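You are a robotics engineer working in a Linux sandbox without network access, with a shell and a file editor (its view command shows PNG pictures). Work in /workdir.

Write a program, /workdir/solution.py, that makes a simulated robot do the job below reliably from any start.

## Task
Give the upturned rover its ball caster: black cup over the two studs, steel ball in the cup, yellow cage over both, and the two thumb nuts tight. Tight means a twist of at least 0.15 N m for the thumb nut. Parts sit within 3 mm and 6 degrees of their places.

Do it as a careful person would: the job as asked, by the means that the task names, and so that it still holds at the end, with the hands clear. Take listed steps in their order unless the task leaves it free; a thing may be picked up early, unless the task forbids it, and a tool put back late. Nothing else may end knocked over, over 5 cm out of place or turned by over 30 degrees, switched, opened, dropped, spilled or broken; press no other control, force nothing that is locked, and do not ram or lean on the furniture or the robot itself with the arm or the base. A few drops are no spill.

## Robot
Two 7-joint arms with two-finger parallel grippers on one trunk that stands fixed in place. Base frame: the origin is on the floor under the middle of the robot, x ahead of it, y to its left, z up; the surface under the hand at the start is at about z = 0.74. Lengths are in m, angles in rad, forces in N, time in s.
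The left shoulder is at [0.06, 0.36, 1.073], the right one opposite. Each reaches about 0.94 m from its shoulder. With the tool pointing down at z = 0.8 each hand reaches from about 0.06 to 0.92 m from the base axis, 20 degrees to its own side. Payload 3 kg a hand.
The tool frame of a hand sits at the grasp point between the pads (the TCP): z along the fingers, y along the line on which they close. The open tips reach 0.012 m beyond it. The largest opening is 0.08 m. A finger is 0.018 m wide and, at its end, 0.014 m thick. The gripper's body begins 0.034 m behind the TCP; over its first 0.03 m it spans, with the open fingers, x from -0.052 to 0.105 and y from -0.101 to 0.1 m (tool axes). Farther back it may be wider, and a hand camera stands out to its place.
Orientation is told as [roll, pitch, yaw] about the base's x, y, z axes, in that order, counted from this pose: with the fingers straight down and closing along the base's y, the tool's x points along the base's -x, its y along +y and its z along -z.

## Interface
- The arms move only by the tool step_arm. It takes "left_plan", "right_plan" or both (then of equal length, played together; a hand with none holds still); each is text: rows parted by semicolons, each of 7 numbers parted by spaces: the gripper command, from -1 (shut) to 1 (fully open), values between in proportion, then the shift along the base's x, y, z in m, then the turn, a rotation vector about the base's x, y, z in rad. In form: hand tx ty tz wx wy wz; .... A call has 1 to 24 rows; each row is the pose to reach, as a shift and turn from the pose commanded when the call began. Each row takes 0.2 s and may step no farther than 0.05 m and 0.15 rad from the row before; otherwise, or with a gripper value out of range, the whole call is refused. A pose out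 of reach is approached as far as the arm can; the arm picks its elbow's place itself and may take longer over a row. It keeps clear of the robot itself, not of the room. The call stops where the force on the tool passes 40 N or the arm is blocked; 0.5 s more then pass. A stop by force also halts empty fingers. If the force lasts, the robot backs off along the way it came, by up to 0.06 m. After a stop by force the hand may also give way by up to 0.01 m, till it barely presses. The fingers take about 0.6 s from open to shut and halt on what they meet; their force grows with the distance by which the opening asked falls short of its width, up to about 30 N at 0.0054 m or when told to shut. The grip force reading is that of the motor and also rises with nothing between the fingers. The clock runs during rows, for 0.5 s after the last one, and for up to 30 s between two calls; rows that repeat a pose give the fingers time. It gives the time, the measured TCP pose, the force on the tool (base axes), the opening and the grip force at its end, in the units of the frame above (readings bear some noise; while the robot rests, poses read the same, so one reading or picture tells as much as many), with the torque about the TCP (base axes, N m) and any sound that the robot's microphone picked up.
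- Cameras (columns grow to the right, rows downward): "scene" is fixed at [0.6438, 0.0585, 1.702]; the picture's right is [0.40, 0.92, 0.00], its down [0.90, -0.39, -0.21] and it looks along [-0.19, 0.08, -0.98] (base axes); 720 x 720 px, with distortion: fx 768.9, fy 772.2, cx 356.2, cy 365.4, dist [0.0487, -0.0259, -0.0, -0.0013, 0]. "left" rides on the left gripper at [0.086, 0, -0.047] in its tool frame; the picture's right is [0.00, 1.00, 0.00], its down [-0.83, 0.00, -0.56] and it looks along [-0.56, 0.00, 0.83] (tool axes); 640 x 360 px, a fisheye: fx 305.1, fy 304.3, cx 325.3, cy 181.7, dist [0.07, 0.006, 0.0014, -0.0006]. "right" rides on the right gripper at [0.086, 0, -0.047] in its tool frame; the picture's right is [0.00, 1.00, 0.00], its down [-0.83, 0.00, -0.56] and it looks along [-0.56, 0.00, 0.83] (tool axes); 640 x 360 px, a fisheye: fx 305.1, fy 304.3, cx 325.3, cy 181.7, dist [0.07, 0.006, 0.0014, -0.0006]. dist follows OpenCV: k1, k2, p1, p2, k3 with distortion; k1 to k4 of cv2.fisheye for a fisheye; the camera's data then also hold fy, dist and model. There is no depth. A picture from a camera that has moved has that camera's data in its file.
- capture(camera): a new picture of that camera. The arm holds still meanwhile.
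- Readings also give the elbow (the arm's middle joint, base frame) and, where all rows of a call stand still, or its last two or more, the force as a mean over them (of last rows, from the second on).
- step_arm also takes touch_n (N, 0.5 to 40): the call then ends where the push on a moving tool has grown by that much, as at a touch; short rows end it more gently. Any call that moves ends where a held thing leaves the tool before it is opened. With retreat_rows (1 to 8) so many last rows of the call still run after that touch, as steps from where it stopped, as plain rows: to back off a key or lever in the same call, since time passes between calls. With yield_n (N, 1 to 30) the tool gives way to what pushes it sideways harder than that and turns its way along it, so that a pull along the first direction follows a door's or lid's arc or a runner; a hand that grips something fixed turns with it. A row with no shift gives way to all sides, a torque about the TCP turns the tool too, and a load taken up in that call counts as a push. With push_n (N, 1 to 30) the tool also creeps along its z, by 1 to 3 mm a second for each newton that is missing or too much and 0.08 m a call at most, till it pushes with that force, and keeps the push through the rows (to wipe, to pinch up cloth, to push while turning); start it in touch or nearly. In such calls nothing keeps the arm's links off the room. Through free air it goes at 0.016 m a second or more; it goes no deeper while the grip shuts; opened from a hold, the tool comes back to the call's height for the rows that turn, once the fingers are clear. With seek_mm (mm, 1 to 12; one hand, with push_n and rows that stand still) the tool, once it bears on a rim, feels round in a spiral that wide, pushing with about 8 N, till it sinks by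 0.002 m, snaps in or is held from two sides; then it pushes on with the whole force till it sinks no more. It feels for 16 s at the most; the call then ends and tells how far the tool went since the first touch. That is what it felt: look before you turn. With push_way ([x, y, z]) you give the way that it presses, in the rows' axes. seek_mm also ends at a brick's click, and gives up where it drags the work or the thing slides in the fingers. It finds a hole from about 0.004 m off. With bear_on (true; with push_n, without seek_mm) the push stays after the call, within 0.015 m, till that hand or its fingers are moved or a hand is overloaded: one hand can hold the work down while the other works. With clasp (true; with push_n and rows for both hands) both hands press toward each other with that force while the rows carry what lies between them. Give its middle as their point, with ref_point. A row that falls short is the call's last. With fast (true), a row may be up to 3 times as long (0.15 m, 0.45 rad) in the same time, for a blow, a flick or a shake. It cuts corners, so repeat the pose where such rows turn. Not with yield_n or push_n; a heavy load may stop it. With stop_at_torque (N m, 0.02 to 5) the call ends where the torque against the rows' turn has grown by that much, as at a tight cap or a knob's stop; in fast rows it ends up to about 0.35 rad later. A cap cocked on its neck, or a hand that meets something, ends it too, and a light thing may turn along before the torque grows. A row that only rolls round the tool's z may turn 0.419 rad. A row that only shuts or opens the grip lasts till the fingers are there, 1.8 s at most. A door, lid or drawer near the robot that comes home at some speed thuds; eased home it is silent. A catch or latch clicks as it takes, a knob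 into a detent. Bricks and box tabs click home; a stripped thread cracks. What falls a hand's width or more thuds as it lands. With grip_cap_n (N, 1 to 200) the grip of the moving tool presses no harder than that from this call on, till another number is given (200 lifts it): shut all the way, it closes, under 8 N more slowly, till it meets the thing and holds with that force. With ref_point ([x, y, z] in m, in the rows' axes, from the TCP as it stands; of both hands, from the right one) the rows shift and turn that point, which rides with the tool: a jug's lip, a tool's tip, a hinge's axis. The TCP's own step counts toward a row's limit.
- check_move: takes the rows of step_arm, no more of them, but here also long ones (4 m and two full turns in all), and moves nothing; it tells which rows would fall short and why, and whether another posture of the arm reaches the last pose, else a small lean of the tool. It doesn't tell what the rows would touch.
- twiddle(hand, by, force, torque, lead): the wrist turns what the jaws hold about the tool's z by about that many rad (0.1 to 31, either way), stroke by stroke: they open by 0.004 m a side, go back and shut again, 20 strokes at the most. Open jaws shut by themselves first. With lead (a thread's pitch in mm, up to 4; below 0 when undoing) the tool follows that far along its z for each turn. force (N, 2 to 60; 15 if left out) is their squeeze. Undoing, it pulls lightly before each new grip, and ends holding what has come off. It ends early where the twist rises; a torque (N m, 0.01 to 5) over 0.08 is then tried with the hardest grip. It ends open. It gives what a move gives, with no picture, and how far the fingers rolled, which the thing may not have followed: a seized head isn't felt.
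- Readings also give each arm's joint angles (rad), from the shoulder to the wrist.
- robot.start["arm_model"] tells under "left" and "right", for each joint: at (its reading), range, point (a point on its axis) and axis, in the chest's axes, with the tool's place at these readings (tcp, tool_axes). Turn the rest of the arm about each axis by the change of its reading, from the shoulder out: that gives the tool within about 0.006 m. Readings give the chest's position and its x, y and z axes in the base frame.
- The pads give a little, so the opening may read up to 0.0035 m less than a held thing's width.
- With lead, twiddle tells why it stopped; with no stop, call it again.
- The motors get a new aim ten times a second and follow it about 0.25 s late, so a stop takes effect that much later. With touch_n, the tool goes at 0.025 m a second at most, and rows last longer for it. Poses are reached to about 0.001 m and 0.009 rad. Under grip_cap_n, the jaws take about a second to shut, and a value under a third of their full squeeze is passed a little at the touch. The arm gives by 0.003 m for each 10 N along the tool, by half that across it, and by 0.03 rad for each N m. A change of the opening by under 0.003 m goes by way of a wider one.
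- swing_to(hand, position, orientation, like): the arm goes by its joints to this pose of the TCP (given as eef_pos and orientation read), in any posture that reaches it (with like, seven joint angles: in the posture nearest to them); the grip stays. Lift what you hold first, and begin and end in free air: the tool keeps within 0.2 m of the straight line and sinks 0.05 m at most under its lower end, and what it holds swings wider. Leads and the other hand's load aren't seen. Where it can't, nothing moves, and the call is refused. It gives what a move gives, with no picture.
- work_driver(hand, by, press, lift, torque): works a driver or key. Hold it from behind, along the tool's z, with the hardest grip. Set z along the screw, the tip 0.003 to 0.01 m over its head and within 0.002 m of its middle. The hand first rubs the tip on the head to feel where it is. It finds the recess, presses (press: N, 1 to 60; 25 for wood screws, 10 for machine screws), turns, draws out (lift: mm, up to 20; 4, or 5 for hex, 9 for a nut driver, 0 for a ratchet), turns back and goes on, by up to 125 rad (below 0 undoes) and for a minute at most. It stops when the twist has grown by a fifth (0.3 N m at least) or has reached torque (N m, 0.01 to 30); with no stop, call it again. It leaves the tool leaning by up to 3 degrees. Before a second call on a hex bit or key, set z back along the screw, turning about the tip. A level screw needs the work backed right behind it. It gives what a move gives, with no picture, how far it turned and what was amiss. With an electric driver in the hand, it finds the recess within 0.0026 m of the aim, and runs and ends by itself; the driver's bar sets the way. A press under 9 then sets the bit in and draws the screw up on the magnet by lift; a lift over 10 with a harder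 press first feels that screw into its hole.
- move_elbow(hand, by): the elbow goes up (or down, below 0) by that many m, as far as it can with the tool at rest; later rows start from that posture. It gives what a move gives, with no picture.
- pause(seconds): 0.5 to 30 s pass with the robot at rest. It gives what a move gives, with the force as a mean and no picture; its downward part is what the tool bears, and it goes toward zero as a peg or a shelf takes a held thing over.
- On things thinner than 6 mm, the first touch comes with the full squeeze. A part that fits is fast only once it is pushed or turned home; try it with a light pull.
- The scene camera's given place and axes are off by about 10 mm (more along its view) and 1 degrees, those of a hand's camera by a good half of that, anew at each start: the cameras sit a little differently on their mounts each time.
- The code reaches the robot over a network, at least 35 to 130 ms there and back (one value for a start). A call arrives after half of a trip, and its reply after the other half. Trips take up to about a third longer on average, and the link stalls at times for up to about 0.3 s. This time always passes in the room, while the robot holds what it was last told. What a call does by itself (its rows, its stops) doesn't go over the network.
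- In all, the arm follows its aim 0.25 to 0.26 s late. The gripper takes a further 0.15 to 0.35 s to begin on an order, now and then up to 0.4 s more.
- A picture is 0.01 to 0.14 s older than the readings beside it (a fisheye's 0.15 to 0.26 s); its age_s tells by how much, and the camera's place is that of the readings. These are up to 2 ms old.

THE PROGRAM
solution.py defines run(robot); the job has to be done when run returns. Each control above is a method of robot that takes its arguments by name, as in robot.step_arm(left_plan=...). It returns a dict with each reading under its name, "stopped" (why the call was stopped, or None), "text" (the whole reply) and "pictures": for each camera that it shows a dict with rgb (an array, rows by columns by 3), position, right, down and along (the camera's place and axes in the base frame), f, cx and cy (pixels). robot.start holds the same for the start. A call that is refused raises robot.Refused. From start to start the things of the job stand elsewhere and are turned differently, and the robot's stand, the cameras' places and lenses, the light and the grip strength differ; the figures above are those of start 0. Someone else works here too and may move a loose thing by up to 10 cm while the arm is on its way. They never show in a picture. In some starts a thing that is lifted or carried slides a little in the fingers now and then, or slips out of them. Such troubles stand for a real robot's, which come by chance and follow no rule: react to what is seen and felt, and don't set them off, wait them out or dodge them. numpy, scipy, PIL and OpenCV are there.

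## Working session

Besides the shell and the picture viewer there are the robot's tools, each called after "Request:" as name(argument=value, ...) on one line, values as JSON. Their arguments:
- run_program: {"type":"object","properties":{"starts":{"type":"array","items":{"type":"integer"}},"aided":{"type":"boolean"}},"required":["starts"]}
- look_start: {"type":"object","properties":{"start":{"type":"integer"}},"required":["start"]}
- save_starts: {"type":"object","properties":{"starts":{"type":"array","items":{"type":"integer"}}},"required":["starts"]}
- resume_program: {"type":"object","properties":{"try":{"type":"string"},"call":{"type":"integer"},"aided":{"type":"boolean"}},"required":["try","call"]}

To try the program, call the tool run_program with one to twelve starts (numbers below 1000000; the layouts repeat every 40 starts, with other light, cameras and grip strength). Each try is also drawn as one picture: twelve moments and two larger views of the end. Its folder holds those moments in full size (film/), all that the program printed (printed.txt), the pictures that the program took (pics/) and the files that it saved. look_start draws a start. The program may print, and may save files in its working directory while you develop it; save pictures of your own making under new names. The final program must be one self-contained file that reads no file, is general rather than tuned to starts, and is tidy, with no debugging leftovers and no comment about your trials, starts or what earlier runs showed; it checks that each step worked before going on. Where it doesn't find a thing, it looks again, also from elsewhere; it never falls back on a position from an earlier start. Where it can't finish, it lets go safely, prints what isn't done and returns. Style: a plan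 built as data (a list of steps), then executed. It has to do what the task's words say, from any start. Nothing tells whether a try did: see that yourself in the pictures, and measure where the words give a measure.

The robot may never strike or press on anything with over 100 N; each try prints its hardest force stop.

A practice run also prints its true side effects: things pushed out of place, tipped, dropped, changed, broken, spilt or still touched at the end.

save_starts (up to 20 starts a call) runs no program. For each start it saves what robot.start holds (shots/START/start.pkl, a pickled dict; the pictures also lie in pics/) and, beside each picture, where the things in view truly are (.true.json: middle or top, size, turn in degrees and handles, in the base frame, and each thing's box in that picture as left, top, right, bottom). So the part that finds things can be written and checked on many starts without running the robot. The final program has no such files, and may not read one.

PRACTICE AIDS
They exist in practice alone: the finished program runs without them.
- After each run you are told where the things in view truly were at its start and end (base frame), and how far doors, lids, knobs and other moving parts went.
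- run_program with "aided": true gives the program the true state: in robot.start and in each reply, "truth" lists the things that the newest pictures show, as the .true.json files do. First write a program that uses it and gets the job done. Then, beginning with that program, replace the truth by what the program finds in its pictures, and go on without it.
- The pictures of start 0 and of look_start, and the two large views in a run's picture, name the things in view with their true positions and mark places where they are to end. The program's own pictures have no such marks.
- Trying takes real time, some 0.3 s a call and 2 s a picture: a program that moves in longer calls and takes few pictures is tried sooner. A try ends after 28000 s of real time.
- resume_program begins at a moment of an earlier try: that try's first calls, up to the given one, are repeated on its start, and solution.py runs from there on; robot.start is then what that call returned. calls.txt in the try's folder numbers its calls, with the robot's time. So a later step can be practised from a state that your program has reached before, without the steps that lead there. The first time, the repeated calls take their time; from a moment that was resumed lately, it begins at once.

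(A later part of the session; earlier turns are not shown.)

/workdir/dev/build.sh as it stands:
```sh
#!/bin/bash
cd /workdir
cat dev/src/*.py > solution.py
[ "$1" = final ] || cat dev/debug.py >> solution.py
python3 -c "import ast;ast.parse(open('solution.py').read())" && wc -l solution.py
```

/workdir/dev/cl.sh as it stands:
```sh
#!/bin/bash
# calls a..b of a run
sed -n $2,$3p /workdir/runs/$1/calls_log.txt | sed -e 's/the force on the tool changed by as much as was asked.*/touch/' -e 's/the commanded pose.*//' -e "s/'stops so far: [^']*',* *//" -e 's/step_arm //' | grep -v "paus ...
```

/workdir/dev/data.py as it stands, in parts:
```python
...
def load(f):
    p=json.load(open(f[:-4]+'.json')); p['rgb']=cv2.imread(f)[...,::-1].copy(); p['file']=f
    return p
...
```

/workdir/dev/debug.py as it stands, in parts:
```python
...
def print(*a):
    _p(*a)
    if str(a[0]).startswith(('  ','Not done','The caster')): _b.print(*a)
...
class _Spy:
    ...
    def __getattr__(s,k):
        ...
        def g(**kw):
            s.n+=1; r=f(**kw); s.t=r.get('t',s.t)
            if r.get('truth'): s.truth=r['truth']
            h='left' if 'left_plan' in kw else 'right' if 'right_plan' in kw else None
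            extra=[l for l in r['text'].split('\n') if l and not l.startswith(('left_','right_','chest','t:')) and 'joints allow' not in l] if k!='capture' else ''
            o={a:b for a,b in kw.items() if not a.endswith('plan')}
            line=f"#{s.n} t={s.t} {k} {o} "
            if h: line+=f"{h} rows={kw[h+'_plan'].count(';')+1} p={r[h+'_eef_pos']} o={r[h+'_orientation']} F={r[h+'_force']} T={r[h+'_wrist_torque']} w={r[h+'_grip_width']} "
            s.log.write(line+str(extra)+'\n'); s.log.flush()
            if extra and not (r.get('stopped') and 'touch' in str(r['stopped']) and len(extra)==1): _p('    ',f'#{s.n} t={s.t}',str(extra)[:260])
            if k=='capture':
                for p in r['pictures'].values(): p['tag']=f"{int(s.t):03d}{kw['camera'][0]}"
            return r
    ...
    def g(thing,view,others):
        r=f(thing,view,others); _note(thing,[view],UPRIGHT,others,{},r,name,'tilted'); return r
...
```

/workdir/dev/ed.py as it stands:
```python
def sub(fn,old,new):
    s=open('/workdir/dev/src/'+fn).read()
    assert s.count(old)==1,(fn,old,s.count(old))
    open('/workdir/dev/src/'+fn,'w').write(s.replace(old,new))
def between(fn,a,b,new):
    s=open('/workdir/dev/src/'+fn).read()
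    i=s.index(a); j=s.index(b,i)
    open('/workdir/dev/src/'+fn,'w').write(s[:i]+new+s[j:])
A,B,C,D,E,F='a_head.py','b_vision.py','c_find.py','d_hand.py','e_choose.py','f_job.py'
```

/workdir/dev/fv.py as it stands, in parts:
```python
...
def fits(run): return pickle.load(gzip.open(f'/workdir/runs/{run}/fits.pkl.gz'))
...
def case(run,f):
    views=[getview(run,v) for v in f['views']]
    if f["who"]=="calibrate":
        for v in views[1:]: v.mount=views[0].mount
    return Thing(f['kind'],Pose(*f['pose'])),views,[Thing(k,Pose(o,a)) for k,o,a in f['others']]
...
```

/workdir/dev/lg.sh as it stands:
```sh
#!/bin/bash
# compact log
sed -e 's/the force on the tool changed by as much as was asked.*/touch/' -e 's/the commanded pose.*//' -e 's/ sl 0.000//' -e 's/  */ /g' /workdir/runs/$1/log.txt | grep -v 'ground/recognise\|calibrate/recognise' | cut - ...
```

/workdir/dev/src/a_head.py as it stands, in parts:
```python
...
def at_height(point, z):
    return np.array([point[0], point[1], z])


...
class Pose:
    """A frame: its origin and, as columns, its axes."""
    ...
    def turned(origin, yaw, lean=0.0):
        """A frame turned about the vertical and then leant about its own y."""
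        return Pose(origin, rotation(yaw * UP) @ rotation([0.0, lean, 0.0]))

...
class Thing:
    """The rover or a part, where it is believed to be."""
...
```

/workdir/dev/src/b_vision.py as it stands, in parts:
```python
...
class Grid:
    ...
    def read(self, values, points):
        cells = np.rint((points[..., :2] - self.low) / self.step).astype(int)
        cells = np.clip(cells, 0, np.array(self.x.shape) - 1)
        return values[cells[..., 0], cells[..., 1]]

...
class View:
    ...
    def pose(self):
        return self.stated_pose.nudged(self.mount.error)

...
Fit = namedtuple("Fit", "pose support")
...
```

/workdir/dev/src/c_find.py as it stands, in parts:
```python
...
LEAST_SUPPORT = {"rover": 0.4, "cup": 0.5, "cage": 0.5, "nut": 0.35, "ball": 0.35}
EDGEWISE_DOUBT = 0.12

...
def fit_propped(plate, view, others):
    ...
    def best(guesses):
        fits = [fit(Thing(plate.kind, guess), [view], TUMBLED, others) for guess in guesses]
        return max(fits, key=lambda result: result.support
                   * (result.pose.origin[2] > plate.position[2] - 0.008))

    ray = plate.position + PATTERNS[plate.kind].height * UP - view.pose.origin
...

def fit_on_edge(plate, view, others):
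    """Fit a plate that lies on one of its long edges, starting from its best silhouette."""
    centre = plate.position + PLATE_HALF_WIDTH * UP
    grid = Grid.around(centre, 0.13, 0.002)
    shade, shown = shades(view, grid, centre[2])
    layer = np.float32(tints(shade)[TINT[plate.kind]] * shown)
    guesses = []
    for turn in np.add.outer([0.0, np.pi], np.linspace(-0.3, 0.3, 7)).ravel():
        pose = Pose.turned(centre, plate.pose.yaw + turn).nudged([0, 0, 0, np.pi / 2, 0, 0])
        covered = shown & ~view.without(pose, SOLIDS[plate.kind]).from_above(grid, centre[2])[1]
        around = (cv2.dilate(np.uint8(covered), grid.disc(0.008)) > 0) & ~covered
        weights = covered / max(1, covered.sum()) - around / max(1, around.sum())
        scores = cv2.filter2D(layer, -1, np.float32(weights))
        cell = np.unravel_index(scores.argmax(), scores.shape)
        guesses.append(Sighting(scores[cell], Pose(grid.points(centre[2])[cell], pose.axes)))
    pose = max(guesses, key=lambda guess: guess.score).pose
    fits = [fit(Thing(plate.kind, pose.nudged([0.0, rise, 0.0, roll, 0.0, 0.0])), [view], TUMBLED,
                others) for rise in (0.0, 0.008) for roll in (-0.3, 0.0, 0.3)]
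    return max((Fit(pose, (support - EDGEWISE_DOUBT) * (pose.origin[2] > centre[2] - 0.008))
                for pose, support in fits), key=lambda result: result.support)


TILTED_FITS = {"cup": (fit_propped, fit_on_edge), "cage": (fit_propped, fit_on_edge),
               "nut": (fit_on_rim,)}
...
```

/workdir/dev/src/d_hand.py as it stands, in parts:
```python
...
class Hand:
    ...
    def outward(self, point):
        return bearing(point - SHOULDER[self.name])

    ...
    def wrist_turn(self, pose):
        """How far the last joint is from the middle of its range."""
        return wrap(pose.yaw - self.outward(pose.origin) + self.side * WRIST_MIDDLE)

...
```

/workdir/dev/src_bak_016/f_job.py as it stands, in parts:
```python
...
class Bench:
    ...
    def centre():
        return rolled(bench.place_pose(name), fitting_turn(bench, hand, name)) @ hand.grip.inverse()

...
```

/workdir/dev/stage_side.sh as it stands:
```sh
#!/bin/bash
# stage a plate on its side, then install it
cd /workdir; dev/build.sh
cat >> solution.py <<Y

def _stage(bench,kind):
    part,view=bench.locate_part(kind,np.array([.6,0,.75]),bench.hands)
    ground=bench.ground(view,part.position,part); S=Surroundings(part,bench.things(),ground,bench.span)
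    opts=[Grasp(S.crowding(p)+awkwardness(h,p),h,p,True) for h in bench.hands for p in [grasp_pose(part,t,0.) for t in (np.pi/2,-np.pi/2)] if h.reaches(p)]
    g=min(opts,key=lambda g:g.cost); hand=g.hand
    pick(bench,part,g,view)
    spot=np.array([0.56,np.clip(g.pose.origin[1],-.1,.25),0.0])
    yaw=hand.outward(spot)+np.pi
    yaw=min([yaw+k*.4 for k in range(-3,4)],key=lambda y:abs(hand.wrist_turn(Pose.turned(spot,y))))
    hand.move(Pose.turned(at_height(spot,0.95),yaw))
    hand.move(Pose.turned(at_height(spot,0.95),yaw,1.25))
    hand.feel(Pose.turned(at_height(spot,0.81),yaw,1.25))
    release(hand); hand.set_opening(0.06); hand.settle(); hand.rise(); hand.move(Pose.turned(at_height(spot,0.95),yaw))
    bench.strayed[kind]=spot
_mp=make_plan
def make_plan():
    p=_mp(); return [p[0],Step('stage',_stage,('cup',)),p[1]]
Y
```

View /workdir/dev/m1.png

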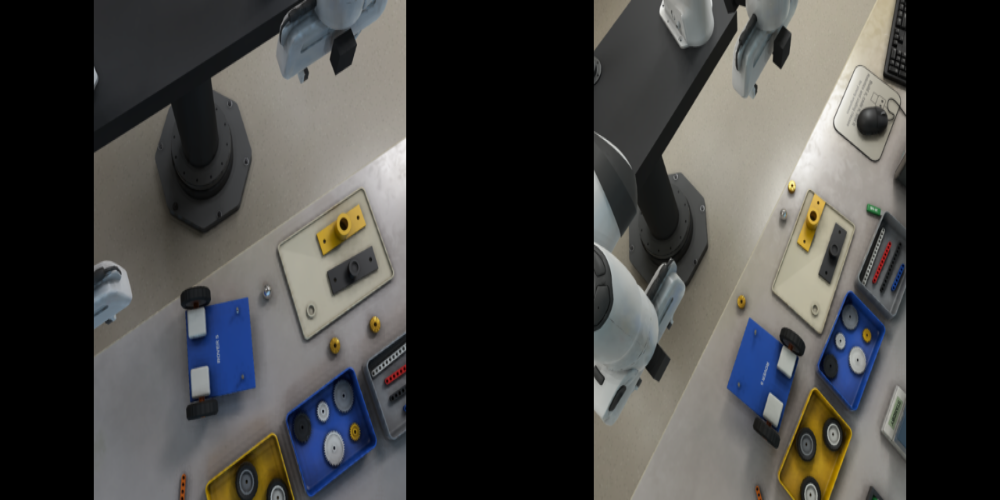

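```bash
cd /workdir/dev; for s in 33 20; do ./lg.sh 027_start$s 170 | sed -n '/put the cup/,$p' | grep " cup \[" | awk '{for(i=1;i<=NF;i++) if($i=="sup" && $(i+1)>=0.5) print}' | cut -c1-130 | head -12; ./lg.sh 027_start$s 170 | grep -B2 "does not get" | head -8; done
```

```text
 fit tilted/fit_propped cup ['125r'] sup 0.51 at [ 0.9269 -0.0814 0.7873] yaw -3.094 sl 0.323 moved [-34.2 -3.5 44.8] err [ 548.9 
 fit tilted/fit_on_edge cup ['164r'] sup 0.59 at [ 0.2155 -0.0404 0.7805] yaw -1.570 sl 1.513 moved [-85. 139.7 38. ] err [-162.5 
 fit tilted/fit_on_edge cup ['215r'] sup 0.63 at [ 0.901 -0.0311 0.7607] yaw -3.059 sl 1.384 moved [-48.2 36.6 18.2] err [ 523. -3
 fit tilted/fit_propped cup ['221r'] sup 0.51 at [ 0.9098 -0.0838 0.7957] yaw -3.091 sl 0.275 moved [-50.7 -7.2 53.2] err [ 531.8 
 fit tilted/fit_on_edge cup ['283l'] sup 0.53 at [0.935 0.3823 0.7744] yaw 0.014 sl 1.615 moved [-10.3 17. 31.9] err [557. 95.3 77
 fit tilted/fit_on_edge cup ['295r'] sup 0.69 at [ 0.9028 -0.0281 0.7571] yaw -3.066 sl 1.419 moved [-45.8 40.1 14.6] err [ 524.8 
 fit tilted/fit_propped cup ['301r'] sup 0.54 at [ 0.9233 -0.0834 0.7922] yaw -3.065 sl 0.363 moved [-35.3 -6.4 49.7] err [ 545.3 
 fit tilted/fit_propped cup ['378r'] sup 0.50 at [ 0.9308 -0.081 0.7844] yaw -3.096 sl 0.316 moved [-34.1 -3.2 41.9] err [ 552.8 -
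 fit tilted/fit_on_edge cup ['433l'] sup 0.57 at [1.0427 0.487 0.7677] yaw 0.017 sl 1.961 moved [ 97.5 121.8 25.2] err [664.7 200.
 fit tilted/fit_propped cup ['470r'] sup 0.52 at [ 0.8816 -0.1823 0.7796] yaw 1.290 sl 0.838 moved [-32.4 4.2 37.1] err [ 503.6 -4
 fit tilted/fit_on_edge cup ['470r'] sup 0.67 at [ 0.9046 -0.0269 0.7557] yaw -3.073 sl 1.421 moved [-44.9 41.2 13.2] err [ 526.6 
 fit tilted/fit_on_edge cup ['539l'] sup 0.55 at [0.9302 0.3836 0.7593] yaw -0.016 sl 1.656 moved [-14.5 19. 16.8] err [552.2 96.6
 #728 t=1501.0 ['right hand out of reach, approached as far as the arm can: row 1 (row 1: joint 1 at its end (1 is at the shoulder); short by 0.023 m and 0.035 rad)']
 #730 t=1502.9 ['right hand out of reach, approached as far as the arm can: row 1 (row 1: joint 1 at its end (1 is at the shoulder); short by 0.02 m and 0.035 rad)']
 the right hand does not get to its goal
--
 #749 t=1542.0 ['right hand out of reach, approached as far as the arm can: row 1 (row 1: joint 1 at its end (1 is at the shoulder); short by 0.032 m and 0.07 rad)']
 #751 t=1543.9 ['right hand out of reach, approached as far as the arm can: row 1 (row 1: joint 1 at its end (1 is at the shoulder); short by 0.031 m and 0.07 rad)']
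 the right hand does not get to its goal
--
 fit tilted/fit_propped cup ['123r'] sup 0.52 at [ 1.0294 -0.12 0.7414] yaw 0.040 sl 0.145 moved [12.7 4.1 -1.1] err [ 713.4 -711.
 fit tilted/fit_on_edge cup ['135l'] sup 0.51 at [0.9792 0.1295 0.7914] yaw 3.124 sl 2.138 moved [ 3.5 -7.9 48.9] err [ 663.2 -461
 fit tilted/fit_on_edge cup ['141l'] sup 0.62 at [0.8882 0.5482 0.7761] yaw 1.630 sl 1.465 moved [-21.4 54.8 33.6] err [572.2 -42.
 fit tilted/fit_propped cup ['224r'] sup 0.50 at [ 0.8172 -0.2767 0.8113] yaw -2.522 sl 0.669 moved [-10.5 -22.1 21.3] err [ 501.2
 fit tilted/fit_on_edge cup ['286r'] sup 0.69 at [ 0.962 -0.0812 0.7607] yaw -2.962 sl 1.408 moved [-44.2 34.9 18.2] err [ 646. -6
 fit tilted/fit_propped cup ['290r'] sup 0.53 at [ 0.9675 -0.1345 0.7942] yaw -3.063 sl 0.319 moved [-50.9 -8.7 51.7] err [ 651.5 
 fit tilted/fit_propped cup ['341l'] sup 0.51 at [0.9331 0.498 0.7349] yaw 1.866 sl 0.656 moved [26. 3.8 -7.6] err [617.1 -93. 734
 fit tilted/fit_propped cup ['367r'] sup 0.52 at [ 0.9704 -0.1343 0.7901] yaw 0.090 sl 0.296 moved [-46.4 -10. 47.6] err [ 654.4 -
 fit tilted/fit_on_edge cup ['386l'] sup 0.60 at [0.8904 0.5506 0.7746] yaw 1.607 sl 1.486 moved [-19.7 57.2 32.1] err [574.4 -40.
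 fit tilted/fit_on_edge cup ['468r'] sup 0.57 at [ 0.2153 -0.045 0.7813] yaw -1.591 sl 1.510 moved [-82.6 124.1 38.8] err [-100.7 
 fit tilted/fit_on_edge cup ['527r'] sup 0.68 at [ 0.955 -0.0762 0.7554] yaw -3.081 sl 1.431 moved [-51.2 38.9 12.9] err [ 639. -6
 fit tilted/fit_propped cup ['532r'] sup 0.53 at [ 0.9773 -0.1322 0.7862] yaw -3.073 sl 0.295 moved [-41.5 -6.1 43.7] err [ 661.3 
 #675 t=1415.6 ['right hand out of reach, approached as far as the arm can: row 1 (row 1: joint 1 at its end (1 is at the shoulder); short by 0.021 m and 0.035 rad)']
 #677 t=1417.5 ['right hand out of reach, approached as far as the arm can: row 1 (row 1: joint 1 at its end (1 is at the shoulder); short by 0.017 m and 0.017 rad)']
 the right hand does not get to its goal
```

```bash
cd /workdir/dev; ./cl.sh 027_start33 716 736 200; cat > t25.py <<'EOF'
from fv import *
import re
src=open('src/c_find.py').read()
i=src.index('def fit_on_edge'); j=src.index('TILTED_FITS')
exec(src[i:j].replace("    pose = max(guesses,","    global SC; SC=max(g.score for g in guesses)\n    pose = max(guesses,"))
for run in sys.argv[1:]:
    F=[f for f in fits(run) if f['who']=='fit_on_edge' and f['sup']>0.5 and 'views' in f]
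    for f in F[:25]:
        t,views,others=case(run,f)
        if t.on_its_side: t=Thing(t.kind,Pose.turned(at_height(t.position,0.7425),t.pose.yaw))
        r=fit_on_edge(t,views[-1],others)
        print(run,f['views'][-1][0],'sup %.2f sil %.2f'%(r.support,SC),r.pose.origin,'%.2f'%r.pose.slant, 'true',f['truth'] and (f['truth'][0]['centre'],f['truth'][0].get('tilt')))
EOF
python3 t25.py 027_start33 027_start20 026_start34 | cut -c1-130
```

```text
#716 t=1481.7 {} left rows=9 p=[0.6383, 0.2971, 1.0241] o=[-0.001, 0.398, -0.103] F=[0.8, -0.2, -0.3] T=[-0.01, 0.05, -0.01] w=0.0596 []
#719 t=1486.8 {} left rows=9 p=[0.3809, 0.4201, 1.0785] o=[0.0, 0.0, -0.002] F=[-0.7, 0.0, 0.4] T=[0.01, -0.01, 0.03] w=0.0596 []
#720 t=1490.3 {} right rows=13 p=[0.7563, -0.2155, 0.9752] o=[0.0, 0.2, 0.208] F=[0.0, -0.5, -0.1] T=[0.01, 0.02, 0.0] w=0.0804 []
#723 t=1494.8 {} right rows=3 p=[0.8238, -0.1957, 0.9456] o=[0.004, 0.0, 0.217] F=[0.0, -0.4, -0.5] T=[-0.04, 0.03, 0.0] w=0.0804 []
#726 t=1499.1 {} right rows=4 p=[0.8105, -0.1553, 0.9521] o=[0.004, 0.0, 0.263] F=[0.8, -0.1, -0.5] T=[-0.02, 0.0, 0.01] w=0.0804 ['right hand out of reach, approached as far as the arm can: row 2 (ro
#728 t=1501.0 {} right rows=3 p=[0.8081, -0.1512, 0.9532] o=[0.004, 0.0, 0.272] F=[0.1, -1.0, -0.3] T=[0.02, 0.03, -0.02] w=0.0804 ['right hand out of reach, approached as far as the arm can: row 1 (r
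#730 t=1502.9 {} right rows=3 p=[0.8054, -0.1455, 0.9536] o=[-0.002, -0.005, 0.281] F=[0.8, -0.4, 0.7] T=[-0.01, 0.03, -0.02] w=0.0804 ['right hand out of reach, approached as far as the arm can: row 
#734 t=1510.6 {} right rows=15 p=[0.3823, -0.4201, 1.0799] o=[0.002, 0.002, 0.004] F=[-0.3, 0.5, -0.6] T=[-0.02, 0.03, 0.0] w=0.0804 []
#735 t=1515.0 {} left rows=18 p=[0.6974, -0.0821, 0.894] o=[-0.003, 0.0, -0.605] F=[0.4, -1.2, -0.7] T=[0.04, -0.01, 0.01] w=0.0596 []
027_start33 164r sup 0.59 sil 0.36 [ 0.2155 -0.0404  0.7805] 1.51 true ([0.378, 0.287, 0.012], 0)
027_start33 215r sup 0.63 sil 0.45 [ 0.901  -0.0311  0.7607] 1.38 true ([0.378, 0.287, 0.012], 0)
027_start33 283l sup 0.53 sil 0.35 [0.935  0.3823 0.7744] 1.62 true ([0.378, 0.287, 0.012], 0)
027_start33 295r sup 0.69 sil 0.45 [ 0.9028 -0.0281  0.7571] 1.42 true ([0.378, 0.287, 0.012], 0)
027_start33 433l sup 0.57 sil 0.37 [1.0427 0.487  0.7677] 1.96 true ([0.378, 0.287, 0.012], 0)
027_start33 470r sup 0.67 sil 0.46 [ 0.9046 -0.0269  0.7557] 1.42 true ([0.378, 0.287, 0.012], 0)
027_start33 539l sup 0.55 sil 0.41 [0.9302 0.3836 0.7593] 1.66 true ([0.378, 0.287, 0.012], 0)
027_start33 553r sup 0.66 sil 0.44 [ 0.8997 -0.0327  0.7628] 1.39 true ([0.378, 0.287, 0.012], 0)
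027_start33 690l sup 0.59 sil 0.42 [0.929  0.385  0.7574] 1.83 true ([0.378, 0.287, 0.012], 0)
027_start33 726r sup 0.66 sil 0.44 [ 0.9028 -0.0283  0.7573] 1.41 true ([0.378, 0.287, 0.012], 0)
027_start33 807r sup 0.65 sil 0.46 [ 0.9025 -0.0289  0.7579] 1.42 true ([0.378, 0.287, 0.012], 0)
027_start33 851l sup 0.60 sil 0.35 [0.9707 0.3184 0.7708] 1.28 true ([0.378, 0.287, 0.012], 0)
027_start33 939l sup 0.50 sil 0.36 [0.9345 0.3826 0.7577] 1.52 true ([0.378, 0.287, 0.012], 0)
027_start33 976r sup 0.67 sil 0.45 [ 0.9037 -0.0283  0.7576] 1.41 true ([0.378, 0.287, 0.012], 0)
027_start33 1045l sup 0.60 sil 0.37 [0.9325 0.383  0.7622] 1.60 true ([0.378, 0.287, 0.012], 0)
027_start33 1058r sup 0.67 sil 0.45 [ 0.9009 -0.0308  0.7606] 1.41 true ([0.378, 0.287, 0.012], 0)
027_start33 1187r sup 0.61 sil 0.37 [ 0.2143 -0.0385  0.7779] 1.52 true ([0.378, 0.287, 0.012], 0)
027_start33 1245r sup 0.67 sil 0.45 [ 0.8985 -0.0337  0.764 ] 1.39 true ([0.378, 0.287, 0.012], 0)
027_start33 1312l sup 0.53 sil 0.39 [0.9389 0.3825 0.7673] 1.60 true ([0.378, 0.287, 0.012], 0)
027_start33 1324r sup 0.65 sil 0.45 [ 0.9024 -0.0287  0.7578] 1.42 true ([0.378, 0.287, 0.012], 0)
027_start33 1416l sup 0.51 sil 0.36 [0.9117 0.1818 0.7798] 2.16 true ([0.378, 0.287, 0.012], 0)
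027_start33 1458l sup 0.53 sil 0.35 [1.0418 0.4856 0.7703] 1.96 true ([0.378, 0.287, 0.012], 0)
027_start33 1495r sup 0.67 sil 0.43 [ 0.9024 -0.0295  0.7589] 1.41 true ([0.378, 0.287, 0.012], 0)
027_start20 135l sup 0.51 sil 0.45 [0.9792 0.1295 0.7914] 2.14 true ([0.316, 0.591, 0.012], 0)
027_start20 141l sup 0.62 sil 0.35 [0.8882 0.5482 0.7761] 1.46 true ([0.316, 0.591, 0.012], 0)
027_start20 286r sup 0.69 sil 0.43 [ 0.962  -0.0812  0.7607] 1.41 true ([0.316, 0.591, 0.012], 0)
027_start20 386l sup 0.60 sil 0.36 [0.8904 0.5506 0.7746] 1.49 true ([0.316, 0.591, 0.012], 0)
027_start20 468r sup 0.57 sil 0.35 [ 0.2153 -0.045   0.7813] 1.51 true ([0.316, 0.591, 0.012], 0)
027_start20 527r sup 0.68 sil 0.42 [ 0.955  -0.0762  0.7554] 1.43 true ([0.316, 0.591, 0.012], 0)
027_start20 869l sup 0.53 sil 0.40 [0.9786 0.1145 0.7688] 1.72 true ([0.316, 0.591, 0.012], 0)
027_start20 970r sup 0.63 sil 0.33 [ 0.217  -0.0487  0.7848] 1.50 true ([0.316, 0.591, 0.012], 0)
027_start20 1028r sup 0.69 sil 0.42 [ 0.9655 -0.0772  0.7558] 1.43 true ([0.316, 0.591, 0.012], 0)
027_start20 1034r sup 0.50 sil 0.41 [ 0.9527 -0.0899  0.7631] 1.98 true ([0.316, 0.591, 0.012], 0)
027_start20 1124l sup 0.58 sil 0.44 [0.9818 0.1286 0.7794] 2.15 true ([0.316, 0.591, 0.012], 0)
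027_start20 1238r sup 0.76 sil 0.47 [ 1.1474 -0.1772  0.7633] 1.67 true ([0.316, 0.591, 0.012], 0)
027_start20 1255l sup 0.54 sil 0.45 [0.9738 0.1297 0.7862] 2.16 true ([0.316, 0.591, 0.012], 0)
027_start20 1409r sup 0.66 sil 0.42 [ 0.9623 -0.0845  0.7652] 1.38 true ([0.316, 0.591, 0.012], 0)
027_start20 1645l sup 0.53 sil 0.26 [0.9543 0.3323 0.7762] 1.62 true ([0.316, 0.591, 0.012], 0)
027_start20 1645l sup 0.62 sil 0.36 [0.9869 0.1183 0.7573] 1.50 true ([0.316, 0.591, 0.012], 0)
026_start34 260l sup 0.83 sil 0.67 [0.4904 0.2854 0.773 ] 1.53 true ([0.508, 0.291, 0.768], 89)
026_start34 260l sup 0.83 sil 0.67 [0.4904 0.2854 0.773 ] 1.53 true ([0.508, 0.291, 0.768], 89)
026_start34 260l sup 0.83 sil 0.67 [0.4904 0.2854 0.773 ] 1.53 true ([0.508, 0.291, 0.768], 89)
026_start34 263l sup 0.85 sil 0.63 [0.4927 0.2862 0.7667] 1.44 true ([0.508, 0.291, 0.768], 89)
026_start34 263l sup 0.85 sil 0.63 [0.4927 0.2862 0.7667] 1.44 true ([0.508, 0.291, 0.768], 89)
```

```bash
cd /workdir; grep -l "at its end\|out of reach" runs/0[12]*/calls_log.txt | while read f; do echo $f $(grep -c "out of reach" $f) $(grep -o "#[0-9]* t=[0-9.]*\|row 1*[0-9]: [^;]*;" <(grep "out of reach" $f | head -1) | tr '\n' ' '); done; python3 - <<'EOF'
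import pickle,glob
s=pickle.load(open(sorted(glob.glob('/workdir/shots/*/start.pkl'))[0],'rb'))
m=s['arm_model']['right']
print(m if not isinstance(m,dict) else {k:(v if k!='joints' else [(j['at'],j['range']) for j in v]) for k,v in m.items()})
EOF
```

```text
runs/027_start20/calls_log.txt 3 #673 t=1413.6 row 4: joint 1 at its end (1 is at the shoulder);
runs/027_start33/calls_log.txt 9 #726 t=1499.1 row 2: joint 1 at its end (1 is at the shoulder);
{'at': [0.39776, 0.03281, 0.07051, 1.93714, -0.00262, 1.17181, 0.46949], 'range': [[-2.86234, 2.86234], [-1.72788, 1.72788], [-2.86234, 2.86234], [0.10472, 3.03687], [-2.86234, 2.86234], [-0.57596, 3.12414], [-3.64774, 2.07694]], 'point': [[0.06, -0.36, 0.0], [0.06, -0.36, 0.0], [0.0696, -0.356, 0.3158], [0.1432, -0.3188, 0.3131], [0.4874, -0.1444, 0.2399], [0.4874, -0.1444, 0.2399], [0.5659, -0.1046, 0.1329]], 'axis': [[0.0, 0.0, 1.0], [-0.3874, 0.9219, 0.0], [0.0303, 0.0127, 0.9995], [-0.4514, 0.8923, 0.0023], [0.8218, 0.4167, -0.3886], [-0.4523, 0.8919, 0.0], [-0.0001, -0.0001, -1.0]], 'slides': [False, False, False, False, False, False, False], 'tcp': [0.5659, -0.1046, 0.0329], 'tool_axes': [[-1.0, 0.0002, 0.0001], [0.0002, 1.0, -0.0001], [-0.0001, -0.0001, -1.0]]}
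```

```bash
cd /workdir/dev; python3 - <<'EOF'
from ed import *
sub(C,'''    pose = max(guesses, key=lambda guess: guess.score).pose
''','''    score, pose = max(guesses, key=lambda guess: guess.score)
    if score < LEAST_SILHOUETTE:
        return Fit(pose, 0.0)
''')
sub(C,'''    return max((Fit(pose, (support - EDGEWISE_DOUBT) * (pose.origin[2] > centre[2] - 0.008))
                for pose, support in fits), key=lambda result: result.support)
''','''    return max(fits, key=lambda result: result.support
               * (result.pose.origin[2] > centre[2] - 0.008))
''')
sub(C,"EDGEWISE_DOUBT = 0.12","LEAST_SILHOUETTE = 0.5")
sub('../debug.py',"""w={r[h+'_grip_width']} \"""","""w={r[h+'_grip_width']} J={r[h+'_joint angles']} E={r[h+'_elbow']} \"""")
s=open('stage_side.sh').read()
s=s.replace("spot=np.array([0.56,np.clip(g.pose.origin[1],-.1,.25),0.0])","spot=at_height(g.pose.origin,0.)")
s=s.replace("yaw=hand.outward(spot)+np.pi\n    yaw=min([yaw+k*.4 for k in range(-3,4)],key=lambda y:abs(hand.wrist_turn(Pose.turned(spot,y))))","yaw=hand.outward(spot)+hand.side*(-2.3)")
s=s.replace("1.25","1.6").replace("0.81)","0.80)")
open('stage_side.sh','w').write(s)
EOF
sed -i "s/-e 's\/step_arm \/\/'/-e 's\/step_arm \/\/' -e 's\/J=[^]]*] E=[^]]*] \/\/'/" cl.sh; ./stage_side.sh
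```

```text
2138 solution.py
```

Request:
run_program(starts=[34,35,33], aided=true)

```text
start 34: the program ran to its end; ended at 341 s after 187 calls; force stops 0; side effects: none; picture: runs/028_start34/film.png
truly, at the start (base frame, m): upturned rover middle [0.612, -0.124, 0.787], turned 72.0 degrees; caster cup middle [0.602, 0.271, 0.757], turned -166.0 degrees; steel ball middle [0.554, 0.177, 0.758], turned -7.0 degrees; caster cage middle [0.475, 0.285, 0.758], turned 89.0 degrees; thumb nut middle [0.713, 0.197, 0.746], turned -88.0 degrees; thumb nut middle [0.635, 0.042, 0.746], turned -168.0 degrees; caster parts board middle [0.59, 0.21, 0.745], turned -90.0 degrees; nine-hole beam middle [0.76, -0.31, 0.745], turned -28.0 degrees; model wheel middle [0.794, -0.15, 0.755], turned -58.0 degrees; memory stick middle [0.734, 0.384, 0.744], turned -70.0 degrees; wheels tray middle [0.82, -0.15, 0.76], turned -90.0 degrees; model wheel middle [0.846, -0.21, 0.755], turned -62.0 degrees; programming lead plug middle [0.731, 0.619, 0.968], turned -90.0 degrees; thirty-six-tooth gear middle [0.79, -0.39, 0.743], turned -90.0 degrees; fifteen-hole beam middle [0.778, 0.284, 0.749], turned -88.0 degrees; main mouse middle [0.616, 0.574, 0.761], turned -48.0 degrees
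truly, at the end (base frame, m): upturned rover middle [0.612, -0.124, 0.787], turned 72.0 degrees; caster cup middle [0.665, -0.14, 0.802], turned -108.0 degrees; steel ball middle [0.553, 0.176, 0.758], turned -5.0 degrees; caster cage middle [0.475, 0.285, 0.758], turned 89.0 degrees; thumb nut middle [0.713, 0.197, 0.746], turned -88.0 degrees; thumb nut middle [0.635, 0.042, 0.746], turned -168.0 degrees; main mouse middle [0.616, 0.574, 0.761], turned -48.0 degrees; hard mouse pad middle [0.587, 0.593, 0.741], turned -87.0 degrees; main mouse second button middle [0.646, 0.581, 0.767], slid to -0.0 (shut 0.0, open 0.001); caster parts board middle [0.59, 0.21, 0.745], turned -90.0 degrees
truly, parts that move: main mouse main button slides from 0 (shut) to 1 (open) mm: -0 at the start, -0 to -0 on the way, -0 at the end; main mouse second button slides from 0 (shut) to 1 (open) mm: -0 at the start, -0 to -0 on the way, -0 at the end; main mouse wheel turns from 0 (shut) to 360 (open) degrees: -0 at the start, -0 to -0 on the way, -0 at the end; tower power button slides from 0 (shut) to 2 (open) mm: -0 at the start, -0 to -0 on the way, -0 at the end; eject button slides from 0 (shut) to 2 (open) mm: -0 at the start, -0 to -0 on the way, -0 at the end
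The caster is fitted and both nuts are tight.

start 35: the program ran to its end; ended at 253 s after 236 calls; force stops 0; side effects: none; picture: runs/028_start35/film.png
truly, at the start (base frame, m): upturned rover middle [0.649, -0.071, 0.787], turned 148.0 degrees; caster cup middle [0.654, 0.242, 0.757], turned 89.0 degrees; steel ball middle [0.769, 0.329, 0.753], turned 69.0 degrees; caster cage middle [0.598, 0.3, 0.763], turned -90.0 degrees; thumb nut middle [0.753, 0.159, 0.746], turned -45.0 degrees; thumb nut middle [0.516, 0.165, 0.746], turned -104.0 degrees; eject button middle [0.791, 0.571, 1.014], slid to -0.0 (shut 0.0, open 0.002); model wheel middle [0.844, -0.1, 0.755], turned -58.0 degrees; nine-hole beam middle [0.81, -0.26, 0.745], turned -28.0 degrees; caster parts board middle [0.64, 0.26, 0.745], turned -90.0 degrees; wheels tray middle [0.87, -0.1, 0.76], turned -90.0 degrees; model wheel middle [0.896, -0.16, 0.755], turned -62.0 degrees; disc tray middle [0.858, 0.632, 1.036], slid to 0.0 (shut 0.0, open 0.14); programming lead plug middle [0.781, 0.669, 0.968], turned -90.0 degrees; model wheel middle [0.896, -0.04, 0.755], turned -52.0 degrees; thirty-six-tooth gear middle [0.84, -0.34, 0.743], turned -90.0 degrees
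truly, at the end (base frame, m): upturned rover middle [0.649, -0.071, 0.787], turned 148.0 degrees; caster cup middle [0.661, 0.274, 0.757], turned -107.0 degrees; steel ball middle [0.769, 0.329, 0.753], turned 69.0 degrees; caster cage middle [0.598, 0.3, 0.763], turned -90.0 degrees; thumb nut middle [0.753, 0.159, 0.746], turned -45.0 degrees; thumb nut middle [0.516, 0.165, 0.746], turned -104.0 degrees; caster parts board middle [0.64, 0.26, 0.745], turned -90.0 degrees; forty-tooth gear middle [0.83, 0.179, 0.747], turned -126.0 degrees; fifteen-hole beam middle [0.828, 0.334, 0.749], turned -88.0 degrees; twenty-four-tooth gear middle [0.83, 0.12, 0.747], turned -50.0 degrees; eleven-hole beam middle [0.856, 0.34, 0.749], turned -91.0 degrees; memory stick middle [0.784, 0.434, 0.744], turned -70.0 degrees; beams tray middle [0.87, 0.34, 0.76], turned -90.0 degrees; gears tray middle [0.86, 0.12, 0.76], turned -90.0 degrees; twenty-tooth gear middle [0.89, 0.179, 0.747], turned -111.0 degrees; thirty-six-tooth gear middle [0.83, 0.061, 0.747], turned -78.0 degrees
truly, parts that move: eject button slides from 0 (shut) to 2 (open) mm: -0 at the start, -0 to -0 on the way, -0 at the end; disc tray slides from 0 (shut) to 140 (open) mm: 0 at the start, 0 to 0 on the way, 0 at the end; main mouse second button slides from 0 (shut) to 1 (open) mm: -0 at the start, -0 to -0 on the way, -0 at the end; main mouse wheel turns from 0 (shut) to 360 (open) degrees: -0 at the start, -0 to -0 on the way, -0 at the end; main mouse main button slides from 0 (shut) to 1 (open) mm: -0 at the start, -0 to -0 on the way, -0 at the end
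  the left hand does not get to its goal
  the left hand does not get to its goal
  the left hand does not get to its goal
  the left hand does not get to its goal
  the left hand does not get to its goal
  the left hand does not get to its goal
  the left hand does not get to its goal
  the left hand does not get to its goal
  the left hand does not get to its goal
  the left hand does not get to its goal
  the left hand does not get to its goal
  the left hand does not get to its goal
  the left hand does not get to its goal
  the left hand does not get to its goal
  the left hand does not get to its goal
  the left hand does not get to its goal
Not done: stage; put the cup over the studs; take the hands away

start 33: the program ran to its end; ended at 240 s after 193 calls; force stops 0; side effects: none; picture: runs/028_start33/film.png
truly, at the start (base frame, m): upturned rover middle [0.684, -0.134, 0.787], turned 163.0 degrees; caster cup middle [0.708, 0.249, 0.757], turned -95.0 degrees; steel ball middle [0.646, 0.022, 0.753], turned -81.0 degrees; caster cage middle [0.632, 0.255, 0.763], turned -90.0 degrees; thumb nut middle [0.801, 0.146, 0.746], turned 0.0 degrees; thumb nut middle [0.814, 0.258, 0.746], turned -16.0 degrees; caster parts board middle [0.674, 0.215, 0.745], turned -90.0 degrees; nine-hole beam middle [0.86, -0.31, 0.745], turned -28.0 degrees
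truly, at the end (base frame, m): upturned rover middle [0.684, -0.134, 0.787], turned 163.0 degrees; caster cup middle [0.699, 0.248, 0.763], turned 125.0 degrees; steel ball middle [0.646, 0.022, 0.753], turned -81.0 degrees; caster cage middle [0.632, 0.254, 0.763], turned -90.0 degrees; thumb nut middle [0.801, 0.146, 0.746], turned 0.0 degrees; thumb nut middle [0.814, 0.258, 0.746], turned -16.0 degrees; caster parts board middle [0.674, 0.215, 0.745], turned -90.0 degrees; memory stick middle [0.834, 0.384, 0.744], turned -70.0 degrees; fifteen-hole beam middle [0.878, 0.284, 0.749], turned -88.0 degrees; main mouse middle [0.716, 0.574, 0.761], turned -48.0 degrees; eleven-hole beam middle [0.906, 0.29, 0.749], turned -91.0 degrees; main mouse second button middle [0.746, 0.581, 0.767], slid to -0.0 (shut 0.0, open 0.001); hard mouse pad middle [0.687, 0.593, 0.741], turned -87.0 degrees; tower power button middle [0.841, 0.58, 0.854], slid to -0.0 (shut 0.0, open 0.002); beams tray middle [0.92, 0.29, 0.76], turned -90.0 degrees; forty-tooth gear middle [0.88, 0.129, 0.747], turned -126.0 degrees
truly, parts that move: main mouse second button slides from 0 (shut) to 1 (open) mm: -0 at the start, -0 to -0 on the way, -0 at the end; main mouse wheel turns from 0 (shut) to 360 (open) degrees: -0 at the start, -0 to -0 on the way, -0 at the end; main mouse main button slides from 0 (shut) to 1 (open) mm: -0 at the start, -0 to -0 on the way, -0 at the end; tower power button slides from 0 (shut) to 2 (open) mm: -0 at the start, -0 to -0 on the way, -0 at the end
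  the left hand does not get to its goal
  the left hand does not get to its goal
  the left hand does not get to its goal
  the left hand does not get to its goal
  the left hand does not get to its goal
  the left hand does not get to its goal
  the left hand does not get to its goal
  the left hand does not get to its goal
  the left hand does not get to its goal
  the left hand does not get to its goal
  the left hand does not get to its goal
  the left hand does not get to its goal
  the left hand does not get to its goal
  the left hand does not get to its goal
  the left hand does not get to its goal
  the left hand does not get to its goal
Not done: stage; put the cup over the studs; take the hands away
```

```bash
cd /workdir/dev; for s in 33 35; do n=$(grep -n "out of reach" ../runs/028_start$s/calls_log.txt | head -1 | cut -d: -f1); sed -n "$((n-6)),$((n+12))p" ../runs/028_start$s/calls_log.txt | grep step_arm | sed -e 's/step_arm //' -e 's/F=[^]]*] T=[^]]*] //' -e 's/hand out of reach, approached as far as the arm can//'| cut -c1-330 | head -9; tail -1 ../runs/028_start$s/calls_log.txt | cut -c1-100;  grep step_arm ../runs/028_start$s/calls_log.txt | tail -1 | cut -c1-500; done; ./lg.sh 028_start34 150 | sed -n '/put the cup/,$p' | grep -v "fit_propped\|stopped in" | head -32
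```

```text
#47 t=69.7 {'touch_n': 4.0} left rows=8 p=[0.7077, 0.2498, 0.7653] o=[0.005, 0.0, -0.078] w=0.0411 J=[0.171, 0.782, -0.002, 1.747, -0.005, 0.613, 0.096] E=[0.3365, 0.3138, 1.2394] []
#48 t=70.9 {} left rows=1 p=[0.7078, 0.2498, 0.765] o=[0.005, 0.0, -0.078] w=0.0298 J=[0.171, 0.782, -0.002, 1.747, -0.005, 0.611, 0.096] E=[0.3365, 0.3138, 1.2394] []
#49 t=71.7 {} left rows=1 p=[0.7077, 0.2497, 0.7759] o=[0.005, 0.0, -0.078] w=0.0298 J=[0.171, 0.757, -0.002, 1.758, -0.005, 0.627, 0.096] E=[0.3296, 0.3133, 1.2477] []
#50 t=73.0 {} left rows=3 p=[0.7071, 0.2484, 0.8795] o=[0.005, 0.0, -0.078] w=0.0298 J=[0.173, 0.559, 0.0, 1.789, -0.007, 0.794, 0.098] E=[0.2943, 0.3198, 1.2961] []
#51 t=77.2 {} left rows=18 p=[0.7072, 0.2485, 0.9504] o=[0.004, 0.0, -2.468] w=0.0298 J=[-0.208, 0.489, 0.429, 1.759, -0.241, 0.942, -2.149] E=[0.2773, 0.3726, 1.3161] []
#52 t=81.9 {} left rows=20 p=[0.7084, 0.251, 0.9508] o=[0.886, 0.428, -1.931] w=0.0298 J=[0.407, 0.469, -0.175, 2.278, 0.255, -0.55, -2.129] E=[0.2626, 0.2909, 1.3181] []
#53 t=83.0 {} left rows=20 p=[0.7076, 0.2501, 0.9509] o=[0.913, 0.454, -1.903] w=0.0298 J=[0.798, 0.564, -0.646, 2.292, 0.002, -0.569, -1.73] E=[0.2506, 0.2338, 1.3069] ['left : row 2 (row 2: joint 6 at its end (1 is at the shoulder); short by 0.0 m and 0.07 rad)']
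#54 t=84.6 {} left rows=5 p=[0.7087, 0.2501, 0.9509] o=[0.707, 0.626, -1.899] w=0.0298 J=[1.173, 0.695, -0.953, 2.25, 0.276, -0.265, -1.873] E=[0.2153, 0.1665, 1.2855] []
#56 t=90.4 {} left rows=20 p=[0.7072, 0.2508, 0.9496] o=[1.307, 0.956, -1.339] w=0.0298 J=[1.478, 1.471, -1.173, 2.161, 0.899, -0.328, -1.792] E=[0.1649, 0.049, 1.0724] []
#193 t=240.3 pause {'seconds': 0.5} []
#192 t=239.2 step_arm {} left rows=13 p=[0.5931, 0.2877, 0.9979] o=[-1.641, 0.687, -0.017] F=[0.2, -0.7, 0.3] T=[0.04, -0.02, -0.02] w=0.0595 J=[0.962, 1.735, -1.415, 2.201, -2.833, 2.798, 0.761] E=[0.3035, 0.152, 1.0072] ['left hand out of reach, approached as far as the arm can: row 1 (row 1: joint 2, 5 at its end (1 is at the shoulder); short by 0.02 m and 0.122 rad)']
#48 t=69.4 {} left rows=1 p=[0.6535, 0.2419, 0.7757] o=[0.002, 0.002, -0.021] w=0.0296 J=[0.171, 0.646, 0.026, 1.979, -0.033, 0.52, 0.199] E=[0.3145, 0.3151, 1.2763] []
#49 t=70.8 {} left rows=3 p=[0.6537, 0.2417, 0.8808] o=[0.002, 0.002, -0.021] w=0.0296 J=[0.164, 0.428, 0.033, 2.009, -0.023, 0.709, 0.192] E=[0.2649, 0.3254, 1.3256] []
#50 t=74.9 {} left rows=18 p=[0.6533, 0.2416, 0.9507] o=[0.005, -0.002, -2.494] w=0.0296 J=[-0.218, 0.337, 0.438, 1.984, -0.182, 0.857, -2.176] E=[0.2356, 0.3662, 1.3442] []
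#51 t=80.8 {} left rows=20 p=[0.6534, 0.2419, 0.9503] o=[0.887, 0.424, -1.96] w=0.0296 J=[-0.988, 0.536, 1.155, 2.243, -2.417, 0.471, -0.01] E=[0.2283, 0.4753, 1.3275] []
#52 t=85.5 {} left rows=20 p=[0.6537, 0.2421, 0.9502] o=[1.573, 1.323, -1.026] w=0.0296 J=[-0.428, 0.588, 0.897, 2.325, -2.337, 1.639, -0.356] E=[0.2855, 0.3918, 1.3026] []
#53 t=87.1 {} left rows=5 p=[0.6544, 0.2412, 0.9499] o=[3.077, 1.54, 0.583] w=0.0296 J=[-0.339, 0.628, 0.859, 2.265, -2.248, 1.745, -0.606] E=[0.3006, 0.379, 1.3003] []
#54 t=89.2 {'touch_n': 4.0} left rows=20 p=[0.6537, 0.2423, 0.9264] o=[-1.238, 0.888, 1.818] w=0.0296 J=[-0.192, 0.309, 0.426, 2.374, -2.861, 0.92, -0.911] E=[0.2315, 0.3568, 1.3504] ['left : row 8 (row 8: joint 5 at its end (1 is at the shoulder); short by 0.003 m and 0.14 rad)']
#55 t=90.0 {'touch_n': 4.0} left rows=20 p=[0.654, 0.2418, 0.9263] o=[-1.242, 0.881, 1.81] w=0.0296 J=[-0.033, 0.293, 0.272, 2.37, -2.861, 0.909, -0.873] E=[0.2245, 0.3448, 1.3558] ['left : row 1 (row 1: joint 5 at its end (1 is at the shoulder); short by 0.003 m and 0.14 rad)']
#56 t=90.8 {'touch_n': 4.0} left rows=5 p=[0.6536, 0.2407, 0.9263] o=[-1.234, 0.873, 1.813] w=0.0296 J=[0.164, 0.283, 0.08, 2.363, -2.854, 0.881, -0.831] E=[0.2245, 0.3263, 1.3519] ['left : row 1 (row 1: joint 5 at its end (1 is at the shoulder); short by 0.003 m and 0.14 rad)']
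#236 t=252.7 pause {'seconds': 0.5} []
#235 t=251.6 step_arm {} left rows=4 p=[0.6537, 0.2411, 0.9263] o=[-1.234, 0.873, 1.813] F=[0.3, 0.4, -0.6] T=[0.0, -0.01, 0.01] w=0.0595 J=[0.164, 0.283, 0.08, 2.363, -2.855, 0.88, -0.831] E=[0.2245, 0.3263, 1.3519] ['left hand out of reach, approached as far as the arm can: row 1 (row 1: joint 5 at its end (1 is at the shoulder); short by 0.015 m and 0.122 rad)']
put the cup over the studs
 fit trim_rover/rover_in rover ['111l'] sup 0.77 at [ 0.6637 -0.1411 0.79 ] yaw 1.265 moved [-0.5 -0.5 -0. ] err [-1.5 0.3 0. ]
 fit fell_into_place/shows_in_place cup ['111l'] sup 0.13 at [ 0.6621 -0.1414 0.79 ] yaw 1.254 sl 0.010 moved [-1.6 -0.4 0. ] err [ 62.1 -409.4 50. ]
 fit recognise/recognise rover ['121r'] sup 0.85 at [ 0.6645 -0.1405 0.79 ] yaw 1.263 moved [-2.8 1.2 0. ] err [-0.8 0.8 0. ]
 fit recognise/recognise cup ['132r'] sup 0.27 at [ 0.8021 -0.0289 0.7404] yaw 2.074 moved [-0.2 -1.8 -2.1] err [ 202.1 -296.9 0.4]
 fit tilted/fit_on_edge cup ['132r'] sup 0.00 at [ 0.7923 -0.0412 0.7632] yaw 2.042 sl 1.571 moved [-10. -14. 20.7] err [ 192.3 -309.2 23.2]
 fit recognise/recognise cup ['132r'] sup 0.36 at [ 0.8351 -0.0754 0.7544] yaw 3.138 moved [-20.2 0.5 11.9] err [ 235.1 -343.4 14.4]
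 fit tilted/fit_on_edge cup ['132r'] sup 0.00 at [ 0.8094 -0.0639 0.7632] yaw 0.079 sl 1.571 moved [-46. 12. 20.7] err [ 209.4 -331.9 23.2]
 fit recognise/recognise cup ['132r'] sup 0.28 at [0.8815 0.056 0.7425] yaw 1.558 moved [ 7.7 -0.6 0. ] err [ 281.5 -212. 2.5]
 fit tilted/fit_on_edge cup ['132r'] sup 0.00 at [1.0038 0.0426 0.7632] yaw 1.871 sl 1.571 moved [130. -14. 20.7] err [ 403.8 -225.4 23.2]
 fit recognise/recognise cup ['143l'] sup 0.32 at [0.887 0.2638 0.7464] yaw 1.576 moved [-1.6 2.7 3.9] err [287. -4.2 6.4]
 fit tilted/fit_on_edge cup ['143l'] sup 0.00 at [0.8726 0.2671 0.7632] yaw -1.549 sl 1.571 moved [-16. 6. 20.7] err [272.6 -0.9 23.2]
 fit recognise/recognise cup ['143l'] sup 0.13 at [0.8814 0.1911 0.7439] yaw 1.379 moved [5. 4.5 1.4] err [281.4 -76.9 3.9]
 fit tilted/fit_on_edge cup ['143l'] sup 0.00 at [0.8743 0.2626 0.7632] yaw -1.606 sl 1.571 moved [-2. 76. 20.7] err [274.3 -5.4 23.2]
 fit recognise/recognise cup ['143l'] sup 0.45 at [0.7796 0.0354 0.7403] yaw 1.575 moved [ 3. -7.4 -2.2] err [ 179.6 -232.6 0.3]
 fit tilted/fit_on_edge cup ['143l'] sup 0.00 at [0.7645 0.0208 0.7632] yaw 1.571 sl 1.571 moved [-12. -22. 20.7] err [ 164.5 -247.2 23.2]
 fit recognise/recognise cup ['153r'] sup 0.22 at [ 0.5679 -0.1909 0.7904] yaw 2.842 moved [3.3 2.8 0.4] err [ -32.1 -458.9 50.4]
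 fit tilted/fit_on_edge cup ['153r'] sup 0.00 at [ 0.5526 -0.2017 0.8107] yaw 2.906 sl 1.571 moved [-12. -8. 20.7] err [ -47.4 -469.7 70.7]
 fit recognise/recognise cup ['153r'] sup 0.36 at [ 0.4302 -0.1673 0.7392] yaw 1.570 moved [-2.5 6.1 -3.3] err [-169.8 -435.3 -0.8]
 fit tilted/fit_on_edge cup ['153r'] sup 0.73 at [ 0.4477 -0.2186 0.7712] yaw -1.540 sl 1.917 moved [ 14.9 -45.3 28.7] err [-152.3 -486.6 31.2]
 fit recognise/recognise cup ['157r'] sup 0.19 at [ 0.5325 -0.1849 0.7903] yaw -0.320 moved [-7.3 3.6 0.3] err [ -67.5 -452.9 50.3]
 fit tilted/fit_on_edge cup ['157r'] sup 0.00 at [ 0.5358 -0.2025 0.8107] yaw 3.006 sl 1.571 moved [ -4. -14. 20.7] err [ -64.2 -470.5 70.7]
 fit recognise/recognise cup ['157r'] sup 0.14 at [ 0.3493 -0.1911 0.7411] yaw -1.521 moved [ 1.3 -0.4 -1.4] err [-250.7 -459.1 1.1]
 fit tilted/fit_on_edge cup ['157r'] sup 0.00 at [ 0.32 -0.1687 0.7632] yaw -1.428 sl 1.571 moved [-28. 22. 20.7] err [-280. -436.7 23.2]
 fit recognise/recognise cup ['157r'] sup 0.13 at [ 0.3072 -0.1291 0.7422] yaw -0.257 moved [-5.4 1.3 -0.3] err [-292.8 -397.1 2.2]
 fit tilted/fit_on_edge cup ['157r'] sup 0.00 at [ 0.3146 -0.1344 0.7632] yaw 2.806 sl 1.571 moved [ 2. -4. 20.7] err [-285.4 -402.4 23.2]
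 fit recognise/recognise cup ['170l'] sup 0.11 at [0.2964 0.1328 0.7427] yaw 0.981 moved [-1.6 -4.9 0.2] err [-303.6 -135.2 2.7]
 fit tilted/fit_on_edge cup ['170l'] sup 0.26 at [0.2977 0.1357 0.7659] yaw -2.156 sl 1.613 moved [-0.3 -2. 23.4] err [-302.3 -132.3 25.9]
 fit recognise/recognise cup ['177r'] sup 0.15 at [ 0.3103 -0.1619 0.7416] yaw 1.572 moved [ 1.1 -1.9 -0.9] err [-289.7 -429.9 1.6]
 fit tilted/fit_on_edge cup ['177r'] sup 0.00 at [ 0.2092 -0.032 0.7632] yaw -1.549 sl 1.571 moved [-100. 128. 20.7] err [-390.8 -300. 23.2]
 fit recognise/recognise cup ['177r'] sup 0.09 at [ 0.269 -0.1069 0.7438] yaw 2.899 moved [5.8 1.3 1.3] err [-331. -374.9 3.8]
 fit tilted/fit_on_edge cup ['177r'] sup 0.00 at [ 0.2752 -0.1242 0.7632] yaw -3.077 sl 1.571 moved [ 12. -16. 20.7] err [-324.8 -392.2 23.2]
```

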